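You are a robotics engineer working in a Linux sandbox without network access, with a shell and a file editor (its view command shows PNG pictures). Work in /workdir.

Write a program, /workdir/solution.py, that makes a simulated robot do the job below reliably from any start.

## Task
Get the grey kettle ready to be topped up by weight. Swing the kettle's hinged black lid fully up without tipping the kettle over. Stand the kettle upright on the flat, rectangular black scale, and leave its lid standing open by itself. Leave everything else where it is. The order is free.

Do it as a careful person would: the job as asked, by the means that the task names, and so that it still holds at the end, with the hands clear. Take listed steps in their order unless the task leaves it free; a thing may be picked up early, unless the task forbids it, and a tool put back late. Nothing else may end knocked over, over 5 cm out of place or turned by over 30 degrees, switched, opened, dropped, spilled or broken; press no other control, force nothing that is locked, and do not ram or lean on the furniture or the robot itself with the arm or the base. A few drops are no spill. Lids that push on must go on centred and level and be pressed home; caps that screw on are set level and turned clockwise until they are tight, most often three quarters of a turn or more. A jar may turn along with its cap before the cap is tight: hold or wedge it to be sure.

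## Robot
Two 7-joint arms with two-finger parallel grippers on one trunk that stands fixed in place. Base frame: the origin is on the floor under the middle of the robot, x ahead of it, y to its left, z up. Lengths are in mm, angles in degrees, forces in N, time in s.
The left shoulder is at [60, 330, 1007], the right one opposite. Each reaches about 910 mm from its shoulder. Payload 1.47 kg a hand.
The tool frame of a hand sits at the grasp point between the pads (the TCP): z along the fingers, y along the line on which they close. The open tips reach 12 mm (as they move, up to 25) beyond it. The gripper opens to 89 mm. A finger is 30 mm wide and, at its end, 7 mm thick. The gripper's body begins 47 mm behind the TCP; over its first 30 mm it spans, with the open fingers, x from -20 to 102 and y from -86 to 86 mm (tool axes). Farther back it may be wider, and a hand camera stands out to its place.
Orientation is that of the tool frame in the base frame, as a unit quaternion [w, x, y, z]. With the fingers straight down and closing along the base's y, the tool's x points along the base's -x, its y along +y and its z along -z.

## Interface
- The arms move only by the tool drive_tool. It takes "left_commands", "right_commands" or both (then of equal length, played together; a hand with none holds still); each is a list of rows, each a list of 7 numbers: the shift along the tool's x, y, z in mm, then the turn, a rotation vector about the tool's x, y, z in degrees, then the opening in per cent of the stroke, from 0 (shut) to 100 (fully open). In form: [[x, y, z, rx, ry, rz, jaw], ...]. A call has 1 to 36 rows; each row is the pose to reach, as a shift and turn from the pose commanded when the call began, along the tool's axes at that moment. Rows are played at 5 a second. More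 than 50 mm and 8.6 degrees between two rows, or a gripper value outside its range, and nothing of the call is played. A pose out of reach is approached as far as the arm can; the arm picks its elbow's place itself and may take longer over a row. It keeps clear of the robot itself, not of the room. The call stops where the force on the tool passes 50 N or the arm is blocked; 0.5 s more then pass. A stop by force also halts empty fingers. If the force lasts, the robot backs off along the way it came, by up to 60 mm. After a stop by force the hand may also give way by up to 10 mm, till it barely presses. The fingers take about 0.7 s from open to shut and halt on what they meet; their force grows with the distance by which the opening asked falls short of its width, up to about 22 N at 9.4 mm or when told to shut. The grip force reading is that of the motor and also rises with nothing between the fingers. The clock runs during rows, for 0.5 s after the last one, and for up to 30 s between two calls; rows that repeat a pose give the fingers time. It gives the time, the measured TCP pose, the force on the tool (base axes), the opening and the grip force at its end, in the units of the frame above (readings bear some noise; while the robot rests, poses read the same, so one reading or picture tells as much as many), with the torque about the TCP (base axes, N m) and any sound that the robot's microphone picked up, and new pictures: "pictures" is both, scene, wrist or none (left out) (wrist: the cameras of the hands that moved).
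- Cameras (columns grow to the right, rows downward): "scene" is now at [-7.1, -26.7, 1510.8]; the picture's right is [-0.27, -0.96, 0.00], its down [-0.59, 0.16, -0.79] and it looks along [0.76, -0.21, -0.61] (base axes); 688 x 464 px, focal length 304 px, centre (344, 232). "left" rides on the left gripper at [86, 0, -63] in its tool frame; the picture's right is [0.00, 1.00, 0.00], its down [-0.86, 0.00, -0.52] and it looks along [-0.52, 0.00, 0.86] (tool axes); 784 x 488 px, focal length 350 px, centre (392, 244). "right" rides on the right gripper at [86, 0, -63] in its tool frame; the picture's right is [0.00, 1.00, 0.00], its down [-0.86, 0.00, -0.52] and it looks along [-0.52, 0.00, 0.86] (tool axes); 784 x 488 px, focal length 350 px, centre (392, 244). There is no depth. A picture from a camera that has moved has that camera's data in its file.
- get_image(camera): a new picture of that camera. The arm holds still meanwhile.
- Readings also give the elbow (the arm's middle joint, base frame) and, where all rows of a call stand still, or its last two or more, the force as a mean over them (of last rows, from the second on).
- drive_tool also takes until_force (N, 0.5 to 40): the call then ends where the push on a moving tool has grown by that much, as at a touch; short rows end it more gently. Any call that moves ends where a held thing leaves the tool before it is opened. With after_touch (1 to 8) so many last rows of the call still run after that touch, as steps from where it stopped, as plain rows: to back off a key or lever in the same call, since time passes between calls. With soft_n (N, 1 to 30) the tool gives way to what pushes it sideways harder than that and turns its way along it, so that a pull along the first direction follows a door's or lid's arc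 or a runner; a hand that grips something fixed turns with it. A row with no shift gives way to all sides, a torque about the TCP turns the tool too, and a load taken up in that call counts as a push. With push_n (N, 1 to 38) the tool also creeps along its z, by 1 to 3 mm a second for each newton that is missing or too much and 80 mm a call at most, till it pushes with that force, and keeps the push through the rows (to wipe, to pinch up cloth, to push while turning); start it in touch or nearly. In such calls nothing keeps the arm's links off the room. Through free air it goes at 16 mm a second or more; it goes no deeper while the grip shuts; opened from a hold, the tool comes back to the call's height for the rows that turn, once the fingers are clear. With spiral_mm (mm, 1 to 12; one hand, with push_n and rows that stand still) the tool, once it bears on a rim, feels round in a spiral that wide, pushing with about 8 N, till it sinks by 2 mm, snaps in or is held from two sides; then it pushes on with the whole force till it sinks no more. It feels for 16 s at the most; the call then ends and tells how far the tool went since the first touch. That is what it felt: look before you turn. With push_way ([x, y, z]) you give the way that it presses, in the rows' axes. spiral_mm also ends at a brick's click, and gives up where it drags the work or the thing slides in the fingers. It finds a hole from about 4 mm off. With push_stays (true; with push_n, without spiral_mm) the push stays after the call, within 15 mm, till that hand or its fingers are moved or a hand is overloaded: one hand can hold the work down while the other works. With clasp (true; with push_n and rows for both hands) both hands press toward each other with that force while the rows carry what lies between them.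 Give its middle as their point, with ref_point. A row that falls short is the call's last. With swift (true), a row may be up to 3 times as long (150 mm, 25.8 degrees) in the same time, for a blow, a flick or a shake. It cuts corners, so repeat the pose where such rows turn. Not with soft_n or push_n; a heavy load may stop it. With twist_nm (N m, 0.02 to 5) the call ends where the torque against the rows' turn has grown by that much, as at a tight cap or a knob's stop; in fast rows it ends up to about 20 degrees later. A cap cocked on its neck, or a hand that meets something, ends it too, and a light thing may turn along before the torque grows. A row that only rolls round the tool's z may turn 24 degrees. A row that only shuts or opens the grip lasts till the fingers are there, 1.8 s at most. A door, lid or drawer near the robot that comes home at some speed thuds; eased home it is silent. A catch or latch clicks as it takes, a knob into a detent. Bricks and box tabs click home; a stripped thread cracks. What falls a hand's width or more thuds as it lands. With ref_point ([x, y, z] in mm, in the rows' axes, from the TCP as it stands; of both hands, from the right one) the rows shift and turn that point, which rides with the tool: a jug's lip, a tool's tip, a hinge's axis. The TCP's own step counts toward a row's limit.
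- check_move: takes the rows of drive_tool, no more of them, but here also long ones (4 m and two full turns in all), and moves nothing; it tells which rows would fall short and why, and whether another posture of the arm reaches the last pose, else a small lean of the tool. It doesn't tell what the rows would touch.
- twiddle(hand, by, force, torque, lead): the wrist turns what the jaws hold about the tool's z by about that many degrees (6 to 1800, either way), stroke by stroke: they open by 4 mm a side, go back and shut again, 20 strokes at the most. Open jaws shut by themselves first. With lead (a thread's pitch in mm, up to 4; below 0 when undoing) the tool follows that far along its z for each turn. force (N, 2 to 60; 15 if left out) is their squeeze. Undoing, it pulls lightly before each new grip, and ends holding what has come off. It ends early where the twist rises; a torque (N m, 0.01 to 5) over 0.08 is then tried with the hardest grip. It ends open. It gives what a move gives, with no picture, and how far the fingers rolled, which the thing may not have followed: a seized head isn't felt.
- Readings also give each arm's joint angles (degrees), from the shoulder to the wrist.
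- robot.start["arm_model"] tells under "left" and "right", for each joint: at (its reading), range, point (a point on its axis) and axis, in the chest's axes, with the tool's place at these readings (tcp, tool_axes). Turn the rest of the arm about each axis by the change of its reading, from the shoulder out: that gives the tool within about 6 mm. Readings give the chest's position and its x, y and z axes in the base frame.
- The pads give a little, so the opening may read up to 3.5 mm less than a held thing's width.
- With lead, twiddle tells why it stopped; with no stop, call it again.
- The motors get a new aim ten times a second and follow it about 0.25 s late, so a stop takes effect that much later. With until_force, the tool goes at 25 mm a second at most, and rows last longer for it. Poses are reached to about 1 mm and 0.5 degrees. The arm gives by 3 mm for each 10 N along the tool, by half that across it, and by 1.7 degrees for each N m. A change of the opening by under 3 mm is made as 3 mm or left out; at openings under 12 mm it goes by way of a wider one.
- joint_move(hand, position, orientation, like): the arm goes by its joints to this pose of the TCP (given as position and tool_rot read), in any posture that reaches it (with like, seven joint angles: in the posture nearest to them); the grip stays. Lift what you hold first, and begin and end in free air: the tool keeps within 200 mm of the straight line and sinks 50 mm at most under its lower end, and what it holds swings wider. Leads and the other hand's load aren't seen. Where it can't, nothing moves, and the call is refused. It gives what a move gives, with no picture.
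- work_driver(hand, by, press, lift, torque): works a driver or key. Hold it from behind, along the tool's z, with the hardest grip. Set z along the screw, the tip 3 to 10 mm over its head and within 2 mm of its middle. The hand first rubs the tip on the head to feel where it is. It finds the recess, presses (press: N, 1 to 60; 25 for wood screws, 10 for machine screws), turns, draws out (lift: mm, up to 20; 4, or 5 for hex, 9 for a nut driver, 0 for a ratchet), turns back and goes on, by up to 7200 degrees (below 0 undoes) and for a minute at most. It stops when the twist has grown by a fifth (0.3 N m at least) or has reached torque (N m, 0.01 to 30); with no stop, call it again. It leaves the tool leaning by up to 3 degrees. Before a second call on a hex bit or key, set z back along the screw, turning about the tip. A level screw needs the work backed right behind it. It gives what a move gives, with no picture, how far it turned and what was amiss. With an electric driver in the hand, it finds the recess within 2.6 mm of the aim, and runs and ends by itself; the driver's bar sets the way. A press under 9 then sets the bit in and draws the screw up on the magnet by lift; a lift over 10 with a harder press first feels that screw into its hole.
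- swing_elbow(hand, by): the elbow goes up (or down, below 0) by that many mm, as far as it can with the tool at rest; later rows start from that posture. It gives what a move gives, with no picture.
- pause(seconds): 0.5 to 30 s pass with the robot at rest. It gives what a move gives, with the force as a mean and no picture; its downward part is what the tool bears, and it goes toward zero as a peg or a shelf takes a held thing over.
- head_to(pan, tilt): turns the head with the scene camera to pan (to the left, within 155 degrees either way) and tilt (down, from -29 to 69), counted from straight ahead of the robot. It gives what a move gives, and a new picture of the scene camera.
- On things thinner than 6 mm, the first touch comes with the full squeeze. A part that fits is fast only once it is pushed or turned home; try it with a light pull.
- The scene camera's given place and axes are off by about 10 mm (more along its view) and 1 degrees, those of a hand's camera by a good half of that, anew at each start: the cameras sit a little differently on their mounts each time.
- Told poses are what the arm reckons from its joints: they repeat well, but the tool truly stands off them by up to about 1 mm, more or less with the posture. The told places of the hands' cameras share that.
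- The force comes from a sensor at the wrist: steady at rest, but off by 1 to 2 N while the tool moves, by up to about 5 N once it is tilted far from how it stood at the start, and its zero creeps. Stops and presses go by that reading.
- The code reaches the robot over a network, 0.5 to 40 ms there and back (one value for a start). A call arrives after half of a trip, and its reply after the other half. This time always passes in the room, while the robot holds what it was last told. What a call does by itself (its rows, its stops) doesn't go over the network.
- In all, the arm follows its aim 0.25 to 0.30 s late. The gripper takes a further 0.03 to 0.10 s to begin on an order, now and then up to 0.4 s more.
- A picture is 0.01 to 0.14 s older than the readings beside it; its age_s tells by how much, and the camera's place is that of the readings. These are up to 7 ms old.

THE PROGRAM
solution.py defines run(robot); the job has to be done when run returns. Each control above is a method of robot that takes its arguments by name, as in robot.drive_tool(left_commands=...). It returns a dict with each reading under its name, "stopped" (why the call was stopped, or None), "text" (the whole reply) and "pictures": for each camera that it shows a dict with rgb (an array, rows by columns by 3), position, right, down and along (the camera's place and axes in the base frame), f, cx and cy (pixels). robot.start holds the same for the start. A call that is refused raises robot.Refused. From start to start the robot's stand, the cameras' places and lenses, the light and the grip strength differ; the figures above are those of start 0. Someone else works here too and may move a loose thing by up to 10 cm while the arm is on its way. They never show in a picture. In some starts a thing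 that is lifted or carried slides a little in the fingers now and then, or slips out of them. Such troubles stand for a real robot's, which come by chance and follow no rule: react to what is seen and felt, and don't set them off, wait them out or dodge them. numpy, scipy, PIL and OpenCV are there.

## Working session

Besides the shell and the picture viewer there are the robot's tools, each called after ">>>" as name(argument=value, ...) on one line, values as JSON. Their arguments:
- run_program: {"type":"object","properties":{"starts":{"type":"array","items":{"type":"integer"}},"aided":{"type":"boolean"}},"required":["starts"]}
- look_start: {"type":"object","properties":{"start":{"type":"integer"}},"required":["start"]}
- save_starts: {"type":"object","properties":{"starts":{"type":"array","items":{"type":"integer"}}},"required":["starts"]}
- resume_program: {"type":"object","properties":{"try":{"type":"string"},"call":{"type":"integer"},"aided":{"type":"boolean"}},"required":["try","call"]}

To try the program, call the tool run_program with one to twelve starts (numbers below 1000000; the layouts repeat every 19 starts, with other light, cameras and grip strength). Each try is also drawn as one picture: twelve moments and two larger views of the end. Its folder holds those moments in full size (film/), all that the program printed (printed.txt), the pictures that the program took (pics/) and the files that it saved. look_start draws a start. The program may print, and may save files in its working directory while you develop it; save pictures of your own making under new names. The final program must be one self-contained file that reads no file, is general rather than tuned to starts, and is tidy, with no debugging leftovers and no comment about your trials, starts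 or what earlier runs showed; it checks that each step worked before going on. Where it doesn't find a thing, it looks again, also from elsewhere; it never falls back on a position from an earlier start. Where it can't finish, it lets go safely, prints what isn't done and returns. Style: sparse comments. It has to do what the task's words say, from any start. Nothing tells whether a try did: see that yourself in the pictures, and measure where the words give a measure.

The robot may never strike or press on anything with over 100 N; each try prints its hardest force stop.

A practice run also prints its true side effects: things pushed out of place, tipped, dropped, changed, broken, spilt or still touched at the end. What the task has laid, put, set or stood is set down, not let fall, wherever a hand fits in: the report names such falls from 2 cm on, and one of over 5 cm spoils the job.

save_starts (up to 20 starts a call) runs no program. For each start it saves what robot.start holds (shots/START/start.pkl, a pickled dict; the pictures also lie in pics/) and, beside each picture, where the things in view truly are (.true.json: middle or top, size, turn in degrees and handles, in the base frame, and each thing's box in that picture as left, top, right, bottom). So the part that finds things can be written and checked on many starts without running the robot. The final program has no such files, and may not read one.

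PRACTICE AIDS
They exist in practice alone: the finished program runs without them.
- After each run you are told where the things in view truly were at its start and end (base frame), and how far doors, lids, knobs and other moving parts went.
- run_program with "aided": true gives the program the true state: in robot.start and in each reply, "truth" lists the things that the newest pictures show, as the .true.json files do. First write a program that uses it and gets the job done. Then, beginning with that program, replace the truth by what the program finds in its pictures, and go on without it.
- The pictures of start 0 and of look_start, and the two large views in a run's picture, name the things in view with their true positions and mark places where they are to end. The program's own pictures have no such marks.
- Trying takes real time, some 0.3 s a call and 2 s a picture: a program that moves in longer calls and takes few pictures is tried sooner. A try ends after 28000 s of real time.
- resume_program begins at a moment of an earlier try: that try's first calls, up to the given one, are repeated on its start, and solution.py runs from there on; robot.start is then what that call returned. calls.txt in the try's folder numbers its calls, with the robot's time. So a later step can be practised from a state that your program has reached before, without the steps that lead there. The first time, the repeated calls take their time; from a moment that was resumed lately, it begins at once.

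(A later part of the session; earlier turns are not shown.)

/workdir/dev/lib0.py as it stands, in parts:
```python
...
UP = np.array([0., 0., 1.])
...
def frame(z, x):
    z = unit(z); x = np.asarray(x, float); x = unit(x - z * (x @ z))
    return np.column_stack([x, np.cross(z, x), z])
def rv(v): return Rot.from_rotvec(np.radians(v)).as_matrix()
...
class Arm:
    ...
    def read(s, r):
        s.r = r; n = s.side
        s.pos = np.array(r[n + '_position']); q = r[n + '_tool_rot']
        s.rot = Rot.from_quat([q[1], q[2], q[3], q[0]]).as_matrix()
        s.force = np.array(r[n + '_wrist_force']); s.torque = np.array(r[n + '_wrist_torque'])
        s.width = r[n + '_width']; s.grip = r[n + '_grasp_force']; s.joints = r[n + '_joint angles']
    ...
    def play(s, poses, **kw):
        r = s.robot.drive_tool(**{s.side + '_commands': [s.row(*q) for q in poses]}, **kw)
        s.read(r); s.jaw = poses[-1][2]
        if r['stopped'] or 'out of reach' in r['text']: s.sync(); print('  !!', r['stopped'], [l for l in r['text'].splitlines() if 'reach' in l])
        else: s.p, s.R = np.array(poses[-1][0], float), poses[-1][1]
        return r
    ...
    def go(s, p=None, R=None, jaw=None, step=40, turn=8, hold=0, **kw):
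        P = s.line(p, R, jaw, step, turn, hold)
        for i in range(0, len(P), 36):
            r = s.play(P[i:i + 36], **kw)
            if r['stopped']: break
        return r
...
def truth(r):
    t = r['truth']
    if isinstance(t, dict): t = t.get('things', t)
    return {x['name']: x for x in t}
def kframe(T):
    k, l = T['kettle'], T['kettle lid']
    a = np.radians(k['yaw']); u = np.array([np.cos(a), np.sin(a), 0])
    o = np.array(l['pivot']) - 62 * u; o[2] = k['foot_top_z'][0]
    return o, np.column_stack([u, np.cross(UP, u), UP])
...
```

```bash
cd /workdir; cat > dev/e7.py <<'E'
def mean(A):
    r = A.robot.pause(seconds=.5); A.read(r); return A.force.copy()
LOG = []
def run(robot):
    L, A = Arm(robot, 'left'), Arm(robot, 'right')
    T = truth(robot.start)
    def look(tag, *cams):
        for c in cams:
            r = robot.get_image(camera=c); T.update(truth(r))
            LOG.append(dict(tag=tag, cam=c, r=r))
        k, l, s = T['kettle'], T['kettle lid'], T['kitchen scale pan']
        print(tag, r['time_s'], 'K', k['centre'], k['yaw'], k['tilt'], k['foot_top_z'][0], 'lid', l['now'], 'S', s['top'], s['yaw'])
        pickle.dump(LOG, open('log.pkl', 'wb'))
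        return kframe(T)
    LOG.append(dict(tag='start', cam='all', r=robot.start))
    o, K = kframe(T)
    az, pit = np.radians(20), np.radians(12)
    RLk = frame([np.cos(az) * np.cos(pit), np.sin(az) * np.cos(pit), -np.sin(pit)], [np.sin(az), -np.cos(az), 0])
    RRk = frame([0, .5, -.866], [0, -1, 0]); gk = np.array([-14, 0, 225]) - RRk @ [5, 0, 16]
    L.go(o + K @ [-200, -70, 330], K @ RLk, jaw=0)
    A.go(o + K @ [10, -110, 380], K @ RRk, jaw=55, hold=1)
    o, K = look('far', 'left', 'right')
    L.go(o + K @ [-130, -25, 245], K @ RLk, hold=1)
    A.go(o + K @ (gk - RRk[:, 2] * 70), K @ RRk, hold=1)
    o, K = look('near', 'left', 'right')
    L.go(o + K @ [-80, -5, 225], K @ RLk, hold=1); f0 = mean(L)
    L.go(o + K @ [-80, -5, 200], step=3, until_force=4); print('touch', (L.pos - o) @ K, L.joints)
    L.go(L.p - UP * 10, step=3, hold=2); print('press', mean(L) - f0)
    o, K = look('pressed', 'right')
    g, R0 = o + K @ gk, K @ RRk
    A.go(g, R0, hold=1, step=15); fa = mean(A)
    A.go(jaw=0, hold=1); print('knob', A.width, A.grip, (mean(A) - fa) @ K, A.joints)
    look('knob', 'left')
    piv = o + K @ [62, 0, 199]; a0 = 0
    for a1 in (4, 12, 45, 76, 82):
        P = []
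        for a in np.linspace(a0, a1, int((a1 - a0) / 4) + 2)[1:]:
            Q = rv(K[:, 1] * a); P.append((piv + Q @ (g - piv), Q @ R0, 0))
        r = A.play(P + P[-1:] * 2); a0 = a1; L.read(r)
        print('  ', a1, (A.force - fa) @ K, A.width, (L.force - f0) @ K)
    print(A.joints)
    A.go(jaw=55, hold=1); A.go(A.p - A.R[:, 2] * 45)
    look('open', 'right')
    L.go(L.p + UP * 30, step=8); L.go(o + K @ [-170, -100, 280])
    A.go(o + K @ [130, -100, 420], K @ frame([-.4, .3, -.87], [0, -1, 0]), jaw=100)
    o, K = look('free', 'left', 'right')
    RHk = rv([0, 0, 5]) @ rv([-8, 0, 0]) @ frame([0, 1, 0], [1, 0, 0]); hk = np.array([86, 0, 180]) - RHk[:, 2] * 3
    A.go(o + K @ [230, -60, 400], K @ frame([-.75, .1, -.65], [0, 0, 1]) if 0 else A.R)
    L.go(o + K @ [-40, -170, 260], K @ rv([0, 0, -25]) @ RHk, jaw=60)
    L.go(o + K @ (hk - RHk[:, 2] * 90), K @ RHk, hold=1)
    o, K = look('pre', 'left', 'right'); print(L.joints)
    g, R0 = o + K @ hk, K @ RHk
    f0 = mean(L); t0 = L.torque.copy()
    def ft(tag): f = mean(L) - f0; print('  ', tag, f @ K, (L.torque - t0) @ K * 1000, L.width, L.grip)
    L.go(g, R0, step=15, hold=1); ft('in')
    L.go(jaw=0, hold=1); ft('shut')
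    look('shut', 'left')
    Q = rv(K[:, 1] * 3)
    L.go(g + UP * 12, Q @ R0, step=4, hold=1); ft('lift'); look('lift', 'right')
    L.go(g + UP * 30, step=6, hold=1); ft('up'); look('up', 'right', 'left', 'scene')
    s = np.array(T['kitchen scale pan']['top']); d = s - o; d[2] = 0
    L.go(g + UP * 30 + d / 2, step=20, hold=1); ft('half'); look('half', 'right')
    L.go(g + UP * 30 + d, step=20, hold=1); ft('over'); o2, _ = look('over', 'right', 'left', 'scene'); print(L.joints)
    L.go(g + UP * 20 + d, R0, step=3, hold=1); ft('down')
    L.go(jaw=60, hold=1); ft('open'); L.go(L.p - L.R[:, 2] * 90, step=20); print(L.joints)
    look('end', 'right', 'left', 'scene')
E
cat dev/lib0.py dev/e7.py > solution.py
```

```text
(no output)
```

>>> run_program(starts=[0,8,13], aided=true)

```text
start 0: the program crashed; ended at 5 s after 4 calls; force stops 0; side effects: none; picture: runs/009_start0/film.png
truly, at the start (base frame, mm): kettle lid middle [639.0, -139.0, 972.0], turned to -0.0 degrees (shut 0.0, open 82.0); kettle middle [636.0, -167.0, 871.0], turned -95.0 degrees; kitchen scale pan top [675.0, 82.0, 791.0], turned -95.0 degrees
truly, at the end (base frame, mm): kettle lid middle [639.0, -139.0, 972.0], turned to -0.0 degrees (shut 0.0, open 82.0); kettle middle [636.0, -167.0, 871.0], turned -95.0 degrees; kitchen scale pan top [675.0, 82.0, 791.0], turned -95.0 degrees; kitchen scale middle [657.0, 83.0, 782.0], turned -95.0 degrees; kettle switch middle [538.0, -183.0, 795.0], turned to -0.0 degrees (shut 0.0, open 14.0)
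truly, parts that move: kettle lid turns from 0 (shut) to 82 (open) degrees: -0 at the start, -0 to -0 on the way, -0 at the end; kitchen scale tare button slides from 0 (shut) to 2 (open) mm: -0 at the start, -0 to -0 on the way, -0 at the end; kettle switch turns from 0 (shut) to 14 (open) degrees: -0 at the start, -0 to -0 on the way, -0 at the end
Traceback (most recent call last):
  File "solution.py", line 88, in run
    o, K = look('far', 'left', 'right')
           ~~~~^^^^^^^^^^^^^^^^^^^^^^^^
  File "solution.py", line 78, in look
    print(tag, r['time_s'], 'K', k['centre'], k['yaw'], k['tilt'], k['foot_top_z'][0], 'lid', l['now'], 'S', s['top'], s['yaw'])
               ~^^^^^^^^^^
KeyError: 'time_s'

start 8: the program crashed; ended at 5 s after 4 calls; force stops 0; side effects: none; picture: runs/009_start8/film.png
truly, at the start (base frame, mm): kettle lid middle [651.0, -71.0, 972.0], turned to -0.0 degrees (shut 0.0, open 82.0); kettle middle [652.0, -99.0, 871.0], turned -88.0 degrees; kitchen scale pan top [661.0, 153.0, 791.0], turned -88.0 degrees
truly, at the end (base frame, mm): kettle lid middle [651.0, -71.0, 972.0], turned to -0.0 degrees (shut 0.0, open 82.0); kettle middle [652.0, -99.0, 871.0], turned -88.0 degrees; kitchen scale pan top [661.0, 153.0, 791.0], turned -88.0 degrees; kitchen scale tare button middle [559.0, 94.0, 792.0], slid to -0.0 (shut 0.0, open 2.0); kitchen scale middle [643.0, 152.0, 782.0], turned -88.0 degrees; kettle switch middle [556.0, -126.0, 795.0], turned to -0.0 degrees (shut 0.0, open 14.0)
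truly, parts that move: kettle lid turns from 0 (shut) to 82 (open) degrees: -0 at the start, -0 to -0 on the way, -0 at the end; kitchen scale tare button slides from 0 (shut) to 2 (open) mm: -0 at the start, -0 to -0 on the way, -0 at the end; kettle switch turns from 0 (shut) to 14 (open) degrees: -0 at the start, -0 to -0 on the way, -0 at the end
Traceback (most recent call last):
  File "solution.py", line 88, in run
    o, K = look('far', 'left', 'right')
           ~~~~^^^^^^^^^^^^^^^^^^^^^^^^
  File "solution.py", line 78, in look
    print(tag, r['time_s'], 'K', k['centre'], k['yaw'], k['tilt'], k['foot_top_z'][0], 'lid', l['now'], 'S', s['top'], s['yaw'])
               ~^^^^^^^^^^
KeyError: 'time_s'

start 13: the program crashed; ended at 5 s after 4 calls; force stops 0; side effects: none; picture: runs/009_start13/film.png
truly, at the start (base frame, mm): kettle lid middle [581.0, -59.0, 972.0], turned to -0.0 degrees (shut 0.0, open 82.0); kettle middle [580.0, -87.0, 871.0], turned -91.0 degrees; kitchen scale pan top [603.0, 164.0, 791.0], turned -91.0 degrees; kitchen scale tare button middle [498.0, 112.0, 792.0], slid to -0.0 (shut 0.0, open 2.0)
truly, at the end (base frame, mm): kettle lid middle [581.0, -59.0, 972.0], turned to -0.0 degrees (shut 0.0, open 82.0); kettle middle [580.0, -87.0, 871.0], turned -91.0 degrees; kitchen scale pan top [603.0, 164.0, 791.0], turned -91.0 degrees; kitchen scale tare button middle [498.0, 112.0, 792.0], slid to -0.0 (shut 0.0, open 2.0); kitchen scale middle [585.0, 165.0, 782.0], turned -91.0 degrees; kettle switch middle [483.0, -108.0, 795.0], turned to -0.0 degrees (shut 0.0, open 14.0)
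truly, parts that move: kettle lid turns from 0 (shut) to 82 (open) degrees: -0 at the start, -0 to -0 on the way, -0 at the end; kitchen scale tare button slides from 0 (shut) to 2 (open) mm: -0 at the start, -0 to -0 on the way, -0 at the end; kettle switch turns from 0 (shut) to 14 (open) degrees: -0 at the start, -0 to -0 on the way, -0 at the end
Traceback (most recent call last):
  File "solution.py", line 88, in run
    o, K = look('far', 'left', 'right')
           ~~~~^^^^^^^^^^^^^^^^^^^^^^^^
  File "solution.py", line 78, in look
    print(tag, r['time_s'], 'K', k['centre'], k['yaw'], k['tilt'], k['foot_top_z'][0], 'lid', l['now'], 'S', s['top'], s['yaw'])
               ~^^^^^^^^^^
KeyError: 'time_s'
```

```bash
cd /workdir; sed -i "s/print(tag, r\['time_s'\], /print(tag, /; s/LOG.append(dict(tag=tag, cam=c, r=r))/LOG.append(dict(tag=tag, cam=c, r=r, arms={a.side: (a.pos, a.rot, a.width, a.joints) for a in (L, A)}))/" dev/e7.py; cat dev/lib0.py dev/e7.py > solution.py
```

```text
(no output)
```

>>> run_program(starts=[0], aided=true)

```text
start 0: the program ran to its end; ended at 75 s after 67 calls; force stops 0; side effects: none; picture: runs/010_start0/film.png
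truly, at the start (base frame, mm): kettle lid middle [639.0, -139.0, 972.0], turned to -0.0 degrees (shut 0.0, open 82.0); kettle middle [636.0, -167.0, 871.0], turned -95.0 degrees; kitchen scale pan top [675.0, 82.0, 791.0], turned -95.0 degrees
truly, at the end (base frame, mm): kettle lid middle [695.0, -272.0, 1029.0], turned to 81.8 degrees (shut 0.0, open 82.0); kettle middle [687.0, -252.0, 871.0], turned -67.0 degrees; kitchen scale pan top [675.0, 82.0, 791.0], turned -95.0 degrees; kitchen scale middle [657.0, 83.0, 782.0], turned -95.0 degrees; kettle switch middle [607.0, -311.0, 795.0], turned to 0.0 degrees (shut 0.0, open 14.0); mug middle [520.0, -467.0, 820.0], turned -130.0 degrees; tea box middle [852.0, -575.0, 1419.0], turned -88.0 degrees
truly, parts that move: kettle lid turns from 0 (shut) to 82 (open) degrees: -0 at the start, -0 to 82 on the way, 81.8 at the end; kitchen scale tare button slides from 0 (shut) to 2 (open) mm: -0 at the start, -0 to -0 on the way, -0 at the end; kettle switch turns from 0 (shut) to 14 (open) degrees: -0 at the start, -0 to -0 on the way, 0 at the end; top cutlery unit drawer slides from 0 (shut) to 437 (open) mm: 0 at the start, 0 to 0 on the way, 0 at the end
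far K [636.0, -167.0, 871.0] -95.0 0 773.0 lid -0.0 S [675.0, 82.0, 791.0] -95.0
near K [636.0, -167.0, 871.0] -95.0 0 773.0 lid -0.0 S [675.0, 82.0, 791.0] -95.0
  !! stopped in row 8 (left hand): the force on the tool changed by as much as was asked; the commanded pose now lies on the row's line, as far along as the tool got []
touch [-80.6  -4.6 211.8] [143.5, -80.2, -97.0, 107.9, -20.0, 5.3, -153.6]
press [-1.3  0.7 12.6]
pressed K [636.0, -167.0, 871.0] -95.0 0 773.0 lid -0.0 S [675.0, 82.0, 791.0] -95.0
knob 23.9 22.1 [ 2.6  0.  -0.1] [57.5, 10.7, -36.6, 108.9, -12.3, 36.4, -144.0]
knob K [636.0, -167.0, 871.0] -95.0 0 773.0 lid -0.0 S [675.0, 82.0, 791.0] -95.0
   4 [ 2.7  0.5 -2.7] 23.9 [-0.5 -1.4 12.6]
   12 [ 2.9  0.3 -3.6] 23.9 [-0.6 -1.7 12.6]
   45 [ 1.2 -2.3 -4.5] 23.9 [-0.4 -0.4 12.7]
   76 [ 0.3 -2.4 -5.8] 23.9 [-0.9 -0.8 12.7]
   82 [-0.9 -2.7 -6.8] 23.9 [-0.5 -0.7 12.8]
[-81.8, 81.4, 92.6, 131.7, -27.7, 6.1, -149.0]
open K [636.0, -167.0, 871.0] -95.0 0 773.0 lid 82.0 S [675.0, 82.0, 791.0] -95.0
free K [636.0, -167.0, 871.0] -95.0 0 773.0 lid 82.0 S [675.0, 82.0, 791.0] -95.0
pre K [614.0, -228.0, 871.0] -90.0 0 773.0 lid 81.8 S [675.0, 82.0, 791.0] -95.0
[95.5, 50.4, -46.7, 88.2, -73.8, 41.5, 37.8]
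   in [ 0.5 -0.5 -0.2] [ 20. -40. -40.] 55.6 0.2
  !! stopped in row 2 (left hand): the held thing left the tool; the commanded pose is now the measured one []
   shut [ 1.5  2.3 -1.1] [110. -50. -70.] 0.0 16.0
shut K [687.0, -252.0, 871.0] -67.0 0 773.0 lid 81.8 S [675.0, 82.0, 791.0] -95.0
   lift [ 0.8  2.1 -0.8] [ 110.  -50. -130.] 0.0 18.6
lift K [687.0, -252.0, 871.0] -67.0 0 773.0 lid 81.8 S [675.0, 82.0, 791.0] -95.0
   up [ 0.9  2.7 -1. ] [ 70. -50. -60.] 0.0 18.0
up K [687.0, -252.0, 871.0] -67.0 0 773.0 lid 81.8 S [675.0, 82.0, 791.0] -95.0
   half [0.9 2.6 1.5] [120. -60. -60.] 0.0 17.1
half K [687.0, -252.0, 871.0] -67.0 0 773.0 lid 81.8 S [675.0, 82.0, 791.0] -95.0
   over [ 1.   2.3 -1.1] [120. -40. -50.] 0.0 18.3
over K [687.0, -252.0, 871.0] -67.0 0 773.0 lid 81.8 S [675.0, 82.0, 791.0] -95.0
[86.8, 44.0, -61.5, 103.2, -101.9, 25.1, 57.9]
   down [ 0.9  2.6 -0.9] [ 70. -50. -50.] 0.0 17.7
   open [ 0.9  2.4 -0.8] [ 60. -50. -40.] 53.6 0.2
[105.3, 34.5, -67.2, 118.5, -100.2, 33.8, 58.7]
end K [687.0, -252.0, 871.0] -67.0 0 773.0 lid 81.8 S [675.0, 82.0, 791.0] -95.0
```

```bash
cd /workdir; cut -c1-170 runs/010_start0/printed.txt | head -20; ls runs/010_start0
```

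```text
far K [636.0, -167.0, 871.0] -95.0 0 773.0 lid -0.0 S [675.0, 82.0, 791.0] -95.0
near K [636.0, -167.0, 871.0] -95.0 0 773.0 lid -0.0 S [675.0, 82.0, 791.0] -95.0
  !! stopped in row 8 (left hand): the force on the tool changed by as much as was asked; the commanded pose now lies on the row's line, as far along as the tool got []
touch [-80.6  -4.6 211.8] [143.5, -80.2, -97.0, 107.9, -20.0, 5.3, -153.6]
press [-1.3  0.7 12.6]
pressed K [636.0, -167.0, 871.0] -95.0 0 773.0 lid -0.0 S [675.0, 82.0, 791.0] -95.0
knob 23.9 22.1 [ 2.6  0.  -0.1] [57.5, 10.7, -36.6, 108.9, -12.3, 36.4, -144.0]
knob K [636.0, -167.0, 871.0] -95.0 0 773.0 lid -0.0 S [675.0, 82.0, 791.0] -95.0
   4 [ 2.7  0.5 -2.7] 23.9 [-0.5 -1.4 12.6]
   12 [ 2.9  0.3 -3.6] 23.9 [-0.6 -1.7 12.6]
   45 [ 1.2 -2.3 -4.5] 23.9 [-0.4 -0.4 12.7]
   76 [ 0.3 -2.4 -5.8] 23.9 [-0.9 -0.8 12.7]
   82 [-0.9 -2.7 -6.8] 23.9 [-0.5 -0.7 12.8]
[-81.8, 81.4, 92.6, 131.7, -27.7, 6.1, -149.0]
open K [636.0, -167.0, 871.0] -95.0 0 773.0 lid 82.0 S [675.0, 82.0, 791.0] -95.0
free K [636.0, -167.0, 871.0] -95.0 0 773.0 lid 82.0 S [675.0, 82.0, 791.0] -95.0
pre K [614.0, -228.0, 871.0] -90.0 0 773.0 lid 81.8 S [675.0, 82.0, 791.0] -95.0
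[95.5, 50.4, -46.7, 88.2, -73.8, 41.5, 37.8]
   in [ 0.5 -0.5 -0.2] [ 20. -40. -40.] 55.6 0.2
  !! stopped in row 2 (left hand): the held thing left the tool; the commanded pose is now the measured one []
calls.txt
film
film.png
log.pkl
pics
printed.txt
solution.py
```

```bash
cd /workdir; ls; ls runs; cat dev/lib0.py; cat dev/e7.py
```

```text
dev
pics
runs
shots
solution.py
start0
tab.py
z.py
002_start4
003_start1
004_start1
005_start1
006_start1
006_start3
007_start1
008_start1
009_start0
009_start13
009_start8
010_start0
import pickle
import numpy as np
from scipy.spatial.transform import Rotation as Rot
np.set_printoptions(precision=1, suppress=True, linewidth=160)
UP = np.array([0., 0., 1.])
def unit(v):
    v = np.asarray(v, float); return v / np.linalg.norm(v)
def frame(z, x):
    z = unit(z); x = np.asarray(x, float); x = unit(x - z * (x @ z))
    return np.column_stack([x, np.cross(z, x), z])
def rv(v): return Rot.from_rotvec(np.radians(v)).as_matrix()
def quat(R):
    q = Rot.from_matrix(R).as_quat(); return [float(q[3]), float(q[0]), float(q[1]), float(q[2])]
CAM_P = np.array([86., 0, -63]); CAM_A = unit([-.516, 0, .856])
CAM_R = np.column_stack([[0, 1, 0], np.cross(CAM_A, [0, 1, 0]), CAM_A])
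def view_pose(eye, at, down):
    a = unit(np.array(at, float) - eye); d = np.asarray(down, float); d = unit(d - a * (d @ a))
    R = np.column_stack([np.cross(d, a), d, a]) @ CAM_R.T
    return np.array(eye, float) - R @ CAM_P, R
class Arm:
    def __init__(s, robot, side):
        s.robot, s.side = robot, side
        s.read(robot.start); s.sync(); s.jaw = min(100, s.width / .888)
    def read(s, r):
        s.r = r; n = s.side
        s.pos = np.array(r[n + '_position']); q = r[n + '_tool_rot']
        s.rot = Rot.from_quat([q[1], q[2], q[3], q[0]]).as_matrix()
        s.force = np.array(r[n + '_wrist_force']); s.torque = np.array(r[n + '_wrist_torque'])
        s.width = r[n + '_width']; s.grip = r[n + '_grasp_force']; s.joints = r[n + '_joint angles']
    def sync(s): s.p, s.R = s.pos.copy(), s.rot.copy()
    def row(s, p, R, jaw):
        return [*map(float, s.R.T @ (p - s.p)), *map(float, np.degrees(Rot.from_matrix(s.R.T @ R).as_rotvec())), float(jaw)]
    def play(s, poses, **kw):
        r = s.robot.drive_tool(**{s.side + '_commands': [s.row(*q) for q in poses]}, **kw)
        s.read(r); s.jaw = poses[-1][2]
        if r['stopped'] or 'out of reach' in r['text']: s.sync(); print('  !!', r['stopped'], [l for l in r['text'].splitlines() if 'reach' in l])
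        else: s.p, s.R = np.array(poses[-1][0], float), poses[-1][1]
        return r
    def line(s, p=None, R=None, jaw=None, step=40, turn=8, hold=0):
        p = s.p if p is None else np.array(p, float); R = s.R if R is None else R; jaw = s.jaw if jaw is None else jaw
        w = Rot.from_matrix(s.R.T @ R).as_rotvec()
        n = int(max(1, np.ceil(np.linalg.norm(p - s.p) / step), np.ceil(np.degrees(np.linalg.norm(w)) / turn)))
        return [(s.p + (p - s.p) * k / n, s.R @ Rot.from_rotvec(w * k / n).as_matrix(), jaw) for k in range(1, n + 1)] + [(p, R, jaw)] * hold
    def go(s, p=None, R=None, jaw=None, step=40, turn=8, hold=0, **kw):
        P = s.line(p, R, jaw, step, turn, hold)
        for i in range(0, len(P), 36):
            r = s.play(P[i:i + 36], **kw)
            if r['stopped']: break
        return r
    def check(s, p, R):
        return s.robot.check_move(**{s.side + '_commands': [s.row(np.array(p, float), R, s.jaw)]})
    def show(s, tag=''):
        print(tag, s.side, 't', s.r['time_s'], 'pos', s.pos, 'err', s.pos - s.p, 'rerr', np.degrees(Rot.from_matrix(s.rot @ s.R.T).as_rotvec()), 'F', s.force, 'T', np.round(s.torque * 1000), 'w', s.width, s.grip, 'stop', s.r['stopped'], s.r.get('sound', ''))
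def truth(r):
    t = r['truth']
    if isinstance(t, dict): t = t.get('things', t)
    return {x['name']: x for x in t}
def kframe(T):
    k, l = T['kettle'], T['kettle lid']
    a = np.radians(k['yaw']); u = np.array([np.cos(a), np.sin(a), 0])
    o = np.array(l['pivot']) - 62 * u; o[2] = k['foot_top_z'][0]
    return o, np.column_stack([u, np.cross(UP, u), UP])
def tshow(r):
    T = truth(r)
    k = T.get('kettle', {}); l = T.get('kettle lid', {})
    print('    truth', k.get('centre'), k.get('yaw'), 'tilt', k.get('tilt'), k.get('foot_top_z'), 'lid', l.get('now'), l.get('handles'), l.get('pivot'), l.get('axis'), [x for x in r['text'].splitlines() if 'sound' in x or 'hear' in x])
def mean(A):
    r = A.robot.pause(seconds=.5); A.read(r); return A.force.copy()
LOG = []
def run(robot):
    L, A = Arm(robot, 'left'), Arm(robot, 'right')
    T = truth(robot.start)
    def look(tag, *cams):
        for c in cams:
            r = robot.get_image(camera=c); T.update(truth(r))
            LOG.append(dict(tag=tag, cam=c, r=r, arms={a.side: (a.pos, a.rot, a.width, a.joints) for a in (L, A)}))
        k, l, s = T['kettle'], T['kettle lid'], T['kitchen scale pan']
        print(tag, 'K', k['centre'], k['yaw'], k['tilt'], k['foot_top_z'][0], 'lid', l['now'], 'S', s['top'], s['yaw'])
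        pickle.dump(LOG, open('log.pkl', 'wb'))
        return kframe(T)
    LOG.append(dict(tag='start', cam='all', r=robot.start))
    o, K = kframe(T)
    az, pit = np.radians(20), np.radians(12)
    RLk = frame([np.cos(az) * np.cos(pit), np.sin(az) * np.cos(pit), -np.sin(pit)], [np.sin(az), -np.cos(az), 0])
    RRk = frame([0, .5, -.866], [0, -1, 0]); gk = np.array([-14, 0, 225]) - RRk @ [5, 0, 16]
    L.go(o + K @ [-200, -70, 330], K @ RLk, jaw=0)
    A.go(o + K @ [10, -110, 380], K @ RRk, jaw=55, hold=1)
    o, K = look('far', 'left', 'right')
    L.go(o + K @ [-130, -25, 245], K @ RLk, hold=1)
    A.go(o + K @ (gk - RRk[:, 2] * 70), K @ RRk, hold=1)
    o, K = look('near', 'left', 'right')
    L.go(o + K @ [-80, -5, 225], K @ RLk, hold=1); f0 = mean(L)
    L.go(o + K @ [-80, -5, 200], step=3, until_force=4); print('touch', (L.pos - o) @ K, L.joints)
    L.go(L.p - UP * 10, step=3, hold=2); print('press', mean(L) - f0)
    o, K = look('pressed', 'right')
    g, R0 = o + K @ gk, K @ RRk
    A.go(g, R0, hold=1, step=15); fa = mean(A)
    A.go(jaw=0, hold=1); print('knob', A.width, A.grip, (mean(A) - fa) @ K, A.joints)
    look('knob', 'left')
    piv = o + K @ [62, 0, 199]; a0 = 0
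    for a1 in (4, 12, 45, 76, 82):
        P = []
        for a in np.linspace(a0, a1, int((a1 - a0) / 4) + 2)[1:]:
            Q = rv(K[:, 1] * a); P.append((piv + Q @ (g - piv), Q @ R0, 0))
        r = A.play(P + P[-1:] * 2); a0 = a1; L.read(r)
        print('  ', a1, (A.force - fa) @ K, A.width, (L.force - f0) @ K)
    print(A.joints)
    A.go(jaw=55, hold=1); A.go(A.p - A.R[:, 2] * 45)
    look('open', 'right')
    L.go(L.p + UP * 30, step=8); L.go(o + K @ [-170, -100, 280])
    A.go(o + K @ [130, -100, 420], K @ frame([-.4, .3, -.87], [0, -1, 0]), jaw=100)
    o, K = look('free', 'left', 'right')
    RHk = rv([0, 0, 5]) @ rv([-8, 0, 0]) @ frame([0, 1, 0], [1, 0, 0]); hk = np.array([86, 0, 180]) - RHk[:, 2] * 3
    A.go(o + K @ [230, -60, 400], K @ frame([-.75, .1, -.65], [0, 0, 1]) if 0 else A.R)
    L.go(o + K @ [-40, -170, 260], K @ rv([0, 0, -25]) @ RHk, jaw=60)
    L.go(o + K @ (hk - RHk[:, 2] * 90), K @ RHk, hold=1)
    o, K = look('pre', 'left', 'right'); print(L.joints)
    g, R0 = o + K @ hk, K @ RHk
    f0 = mean(L); t0 = L.torque.copy()
    def ft(tag): f = mean(L) - f0; print('  ', tag, f @ K, (L.torque - t0) @ K * 1000, L.width, L.grip)
    L.go(g, R0, step=15, hold=1); ft('in')
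    L.go(jaw=0, hold=1); ft('shut')
    look('shut', 'left')
    Q = rv(K[:, 1] * 3)
    L.go(g + UP * 12, Q @ R0, step=4, hold=1); ft('lift'); look('lift', 'right')
    L.go(g + UP * 30, step=6, hold=1); ft('up'); look('up', 'right', 'left', 'scene')
    s = np.array(T['kitchen scale pan']['top']); d = s - o; d[2] = 0
    L.go(g + UP * 30 + d / 2, step=20, hold=1); ft('half'); look('half', 'right')
    L.go(g + UP * 30 + d, step=20, hold=1); ft('over'); o2, _ = look('over', 'right', 'left', 'scene'); print(L.joints)
    L.go(g + UP * 20 + d, R0, step=3, hold=1); ft('down')
    L.go(jaw=60, hold=1); ft('open'); L.go(L.p - L.R[:, 2] * 90, step=20); print(L.joints)
    look('end', 'right', 'left', 'scene')
```

```bash
cd /workdir; ls runs/010_start0 runs/010_start0/pics; cat runs/010_start0/printed.txt; cat runs/010_start0/calls.txt | cut -c1-200
```

```text
runs/010_start0:
calls.txt
film
film.png
log.pkl
pics
printed.txt
solution.py

runs/010_start0/pics:
000_left.json
000_left.png
000_right.json
000_right.png
000_scene.json
000_scene.png
003_left.json
003_left.png
004_right.json
004_right.png
008_left.json
008_left.png
009_right.json
009_right.png
016_right.json
016_right.png
022_left.json
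022_left.png
032_right.json
032_right.png
037_left.json
037_left.png
038_right.json
038_right.png
044_left.json
044_left.png
045_right.json
045_right.png
052_left.json
052_left.png
055_right.json
055_right.png
059_right.json
059_right.png
060_left.json
060_left.png
061_scene.json
061_scene.png
064_right.json
064_right.png
068_right.json
068_right.png
069_left.json
069_left.png
070_scene.json
070_scene.png
077_right.json
077_right.png
078_left.json
078_left.png
079_scene.json
079_scene.png
far K [636.0, -167.0, 871.0] -95.0 0 773.0 lid -0.0 S [675.0, 82.0, 791.0] -95.0
near K [636.0, -167.0, 871.0] -95.0 0 773.0 lid -0.0 S [675.0, 82.0, 791.0] -95.0
  !! stopped in row 8 (left hand): the force on the tool changed by as much as was asked; the commanded pose now lies on the row's line, as far along as the tool got []
touch [-80.6  -4.6 211.8] [143.5, -80.2, -97.0, 107.9, -20.0, 5.3, -153.6]
press [-1.3  0.7 12.6]
pressed K [636.0, -167.0, 871.0] -95.0 0 773.0 lid -0.0 S [675.0, 82.0, 791.0] -95.0
knob 23.9 22.1 [ 2.6  0.  -0.1] [57.5, 10.7, -36.6, 108.9, -12.3, 36.4, -144.0]
knob K [636.0, -167.0, 871.0] -95.0 0 773.0 lid -0.0 S [675.0, 82.0, 791.0] -95.0
   4 [ 2.7  0.5 -2.7] 23.9 [-0.5 -1.4 12.6]
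   12 [ 2.9  0.3 -3.6] 23.9 [-0.6 -1.7 12.6]
   45 [ 1.2 -2.3 -4.5] 23.9 [-0.4 -0.4 12.7]
   76 [ 0.3 -2.4 -5.8] 23.9 [-0.9 -0.8 12.7]
   82 [-0.9 -2.7 -6.8] 23.9 [-0.5 -0.7 12.8]
[-81.8, 81.4, 92.6, 131.7, -27.7, 6.1, -149.0]
open K [636.0, -167.0, 871.0] -95.0 0 773.0 lid 82.0 S [675.0, 82.0, 791.0] -95.0
free K [636.0, -167.0, 871.0] -95.0 0 773.0 lid 82.0 S [675.0, 82.0, 791.0] -95.0
pre K [614.0, -228.0, 871.0] -90.0 0 773.0 lid 81.8 S [675.0, 82.0, 791.0] -95.0
[95.5, 50.4, -46.7, 88.2, -73.8, 41.5, 37.8]
   in [ 0.5 -0.5 -0.2] [ 20. -40. -40.] 55.6 0.2
  !! stopped in row 2 (left hand): the held thing left the tool; the commanded pose is now the measured one []
   shut [ 1.5  2.3 -1.1] [110. -50. -70.] 0.0 16.0
shut K [687.0, -252.0, 871.0] -67.0 0 773.0 lid 81.8 S [675.0, 82.0, 791.0] -95.0
   lift [ 0.8  2.1 -0.8] [ 110.  -50. -130.] 0.0 18.6
lift K [687.0, -252.0, 871.0] -67.0 0 773.0 lid 81.8 S [675.0, 82.0, 791.0] -95.0
   up [ 0.9  2.7 -1. ] [ 70. -50. -60.] 0.0 18.0
up K [687.0, -252.0, 871.0] -67.0 0 773.0 lid 81.8 S [675.0, 82.0, 791.0] -95.0
   half [0.9 2.6 1.5] [120. -60. -60.] 0.0 17.1
half K [687.0, -252.0, 871.0] -67.0 0 773.0 lid 81.8 S [675.0, 82.0, 791.0] -95.0
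   over [ 1.   2.3 -1.1] [120. -40. -50.] 0.0 18.3
over K [687.0, -252.0, 871.0] -67.0 0 773.0 lid 81.8 S [675.0, 82.0, 791.0] -95.0
[86.8, 44.0, -61.5, 103.2, -101.9, 25.1, 57.9]
   down [ 0.9  2.6 -0.9] [ 70. -50. -50.] 0.0 17.7
   open [ 0.9  2.4 -0.8] [ 60. -50. -40.] 53.6 0.2
[105.3, 34.5, -67.2, 118.5, -100.2, 33.8, 58.7]
end K [687.0, -252.0, 871.0] -67.0 0 773.0 lid 81.8 S [675.0, 82.0, 791.0] -95.0
1 2.7 s drive_tool
2 4.7 s drive_tool
3 4.7 s get_image
4 4.8 s get_image
5 6.2 s drive_tool
6 7.6 s drive_tool
7 7.6 s get_image
8 7.6 s get_image
9 9.0 s drive_tool
10 10.1 s pause
11 12.2 s drive_tool
12 13.9 s drive_tool
13 15.0 s pause
14 15.0 s get_image
15 16.8 s drive_tool
16 17.9 s pause
17 19.3 s drive_tool
18 20.3 s pause
19 20.3 s get_image
20 21.8 s drive_tool
21 23.4 s drive_tool
22 28.0 s drive_tool
23 30.6 s drive_tool
24 32.0 s drive_tool
25 33.2 s drive_tool
26 35.0 s drive_tool
27 35.0 s get_image
28 36.4 s drive_tool
29 37.8 s drive_tool
30 40.8 s drive_tool
31 40.8 s get_image
32 40.9 s get_image
33 42.1 s drive_tool
34 45.5 s drive_tool
35 48.8 s drive_tool
36 48.8 s get_image
37 48.9 s get_image
38 50.0 s pause
39 52.3 s drive_tool
40 53.3 s pause
41 54.6 s drive_tool
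42 55.7 s pause
43 55.7 s get_image
44 57.4 s drive_tool
45 58.4 s pause
46 58.4 s get_image
47 59.9 s drive_tool
48 60.9 s pause
49 60.9 s get_image
50 61.0 s get_image
51 61.0 s get_image
52 63.5 s drive_tool
53 64.5 s pause
54 64.5 s get_image
55 67.0 s drive_tool
56 68.0 s pause
57 68.0 s get_image
58 68.1 s get_image
59 68.1 s get_image
60 69.8 s drive_tool
61 70.8 s pause
62 72.2 s drive_tool
63 73.2 s pause
64 75.0 s drive_tool
65 75.0 s get_image
66 75.1 s get_image
67 75.1 s get_image
```

View /workdir/runs/010_start0/film.png

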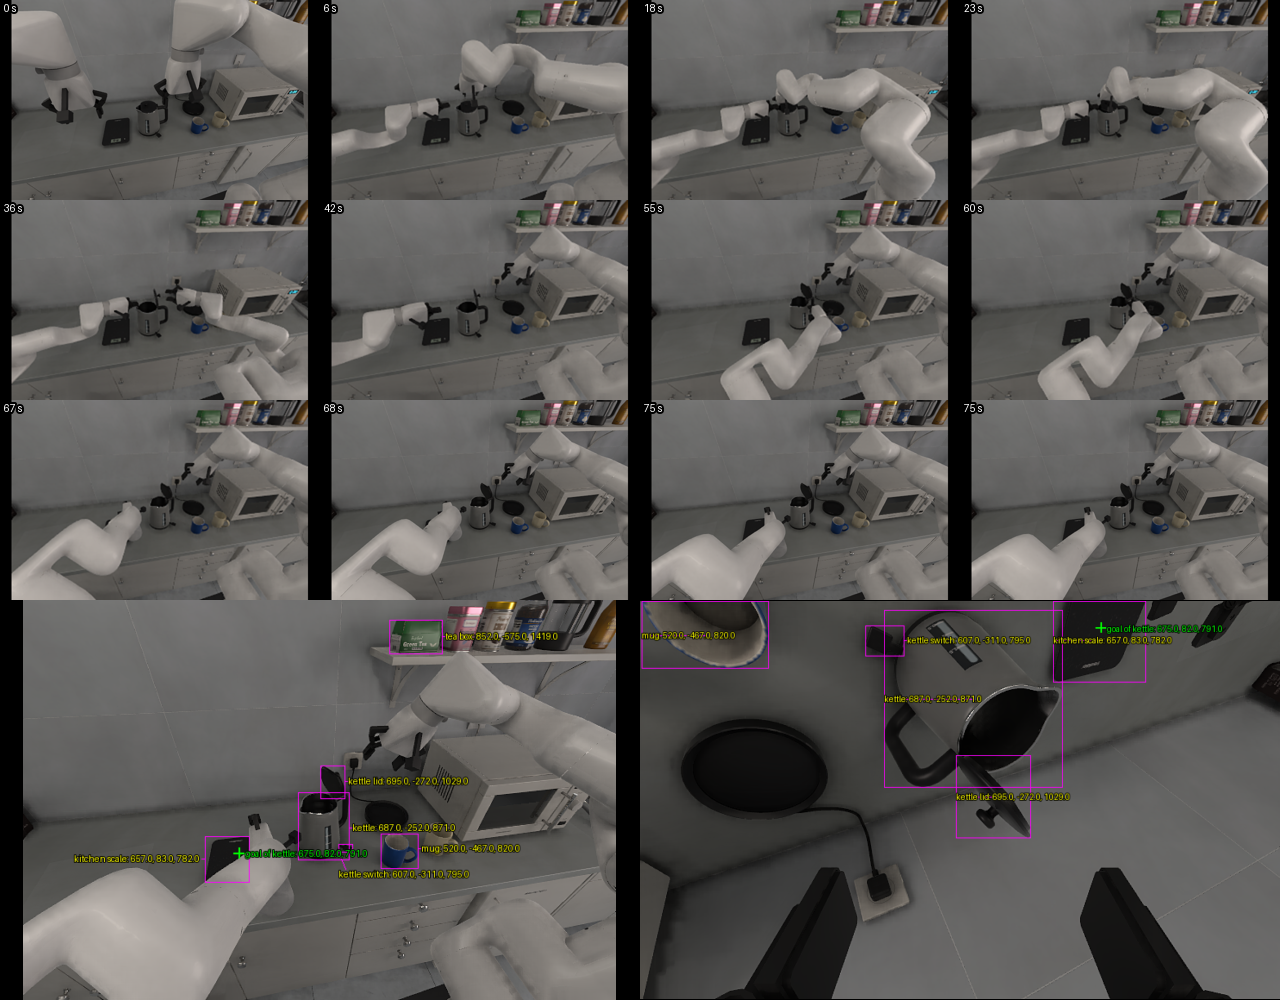

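```bash
cd /workdir; cat dev/mont.py; cat dev/tri.py; cat dev/kin.py; python3 dev/mont.py 2 runs/010_start0/pics/{037_left,038_right,044_left,045_right}.png; ls runs/010_start0/film
```

```text
import sys,glob,numpy as np
from PIL import Image,ImageDraw
fs=sys.argv[2:]; n=int(sys.argv[1]); W=Image.new('RGB',(784*n,488*((len(fs)+n-1)//n)))
for j,f in enumerate(fs):
    a=np.array(Image.open(f).convert('RGB')); im=Image.fromarray((255*(a/255)**.6).astype('uint8')); ImageDraw.Draw(im).text((3,3),f[-40:],fill='yellow')
    W.paste(im,(784*(j%n),488*(j//n)))
W.save('/workdir/pics/z.png')
import json,numpy as np,cv2,sys
from lib0 import *
def load(f):
    j=json.load(open(f[:-4]+'.json')); j={k:np.array(v) for k,v in j.items()}; j['rgb']=cv2.imread(f)[:,:,::-1].copy(); return j
if __name__=='__main__':
    a=np.radians(-94); u=np.array([np.cos(a),np.sin(a),0]); K=np.column_stack([u,np.cross(UP,u),UP]); o=np.array([576,-69,773.])
    ims=[]
    for n,ax,val in (('010',1,0),('012',1,0),('006',2,199),('006',2,18)):
        c=load(f'/workdir/runs/003_start1/pics/{n}_right.png'); s=3
        if ax==1: U,Z=np.meshgrid(np.arange(-110,150,1/s),np.arange(250,-10,-1/s)); P=np.stack([U,0*U,Z],-1)
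        elif val>100: U,V=np.meshgrid(np.arange(-110,150,1/s),np.arange(130,-130,-1/s)); P=np.stack([U,V,0*U+val],-1)
        else: U,V=np.meshgrid(np.arange(-110,150,1/s),np.arange(130,-130,-1/s)); P=np.stack([U-241,V,0*U+val],-1)
        X=o+P@K.T-c['position']; d=X@c['along']
        im=cv2.remap(c['rgb'],(c['cx']+c['f']*(X@c['right'])/d-.5).astype('f4'),(c['cy']+c['f']*(X@c['down'])/d-.5).astype('f4'),cv2.INTER_CUBIC)
        im=(255*(im/255)**.6).astype('uint8')
        for k in range(-100,150,20):
            im[:,(k+110)*s]=im[:,(k+110)*s]*.7+[70,70,0]; cv2.putText(im,str(k),((k+110)*s,12),0,.4,(255,255,0))
        for k in (range(0,250,20) if ax==1 else range(-120,130,20)):
            y=((250 if ax==1 else 130)-k)*s; im[y]=im[y]*.7+[70,70,0]; cv2.putText(im,str(k),(0,y),0,.4,(255,255,0))
        ims.append(im)
    cv2.imwrite('/workdir/pics/z.png',np.vstack([np.hstack(ims[:2]),np.hstack(ims[2:])])[:,:,::-1])
import pickle, numpy as np
from scipy.spatial.transform import Rotation as Rot
from scipy.optimize import least_squares
from lib0 import *
S=pickle.load(open('/workdir/shots/0/start.pkl','rb'))
CH=np.array([0,0,1007.])
def fk(side,q):
    m=S['arm_model'][side]; R=np.eye(3); t=np.zeros(3); pts=[]; axs=[]
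    for i in range(7):
        p=np.array(m['point'][i]); a=unit(m['axis'][i])
        pts.append(R@p+t+CH); axs.append(R@a)
        Ri=Rot.from_rotvec(a*np.radians(q[i]-m['at'][i])).as_matrix()
        t=R@(p-Ri@p)+t; R=R@Ri
    return R@np.array(m['tcp'])+t+CH, R@np.array(m['tool_axes']).T, np.array(pts), np.array(axs)
def ik(side,p,R,q0=None,it=80):
    m=S['arm_model'][side]; q=np.array(m['at'] if q0 is None else q0,float); rg=np.array(m['range'])
    for k in range(it):
        pp,RR,pts,axs=fk(side,q)
        e=np.r_[(p-pp)/300,Rot.from_matrix(R@RR.T).as_rotvec()]
        if np.abs(e).max()<1e-4: break
        J=np.vstack([np.cross(axs,pp-pts).T/300,axs.T])
        d=J.T@np.linalg.solve(J@J.T+2e-3*np.eye(6),e); d*=min(1,.2/np.abs(d).max())
        q=np.clip(q+np.degrees(d),rg[:,0],rg[:,1])
    return q,np.linalg.norm(e[:3])*300,np.degrees(np.linalg.norm(e[3:]))
if __name__=='__main__':
    p,R,pts,ax=fk('right',[74.0, -65.8, -28.5, 139.1, -47.2, 73.1, -159.5]); print(p,quat(R),pts)
    for i in range(6): print(np.linalg.norm(pts[i+1]-pts[i]))
    best=max((np.linalg.norm(fk('right',[0,0,0,a,0,0,0])[2][4]-[60,-330,1007]),a) for a in range(0,60)); print(best)
00_0s.png
01_6s.png
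02_18s.png
03_23s.png
04_36s.png
05_42s.png
06_55s.png
07_60s.png
08_67s.png
09_68s.png
10_75s.png
11_75s.png
```

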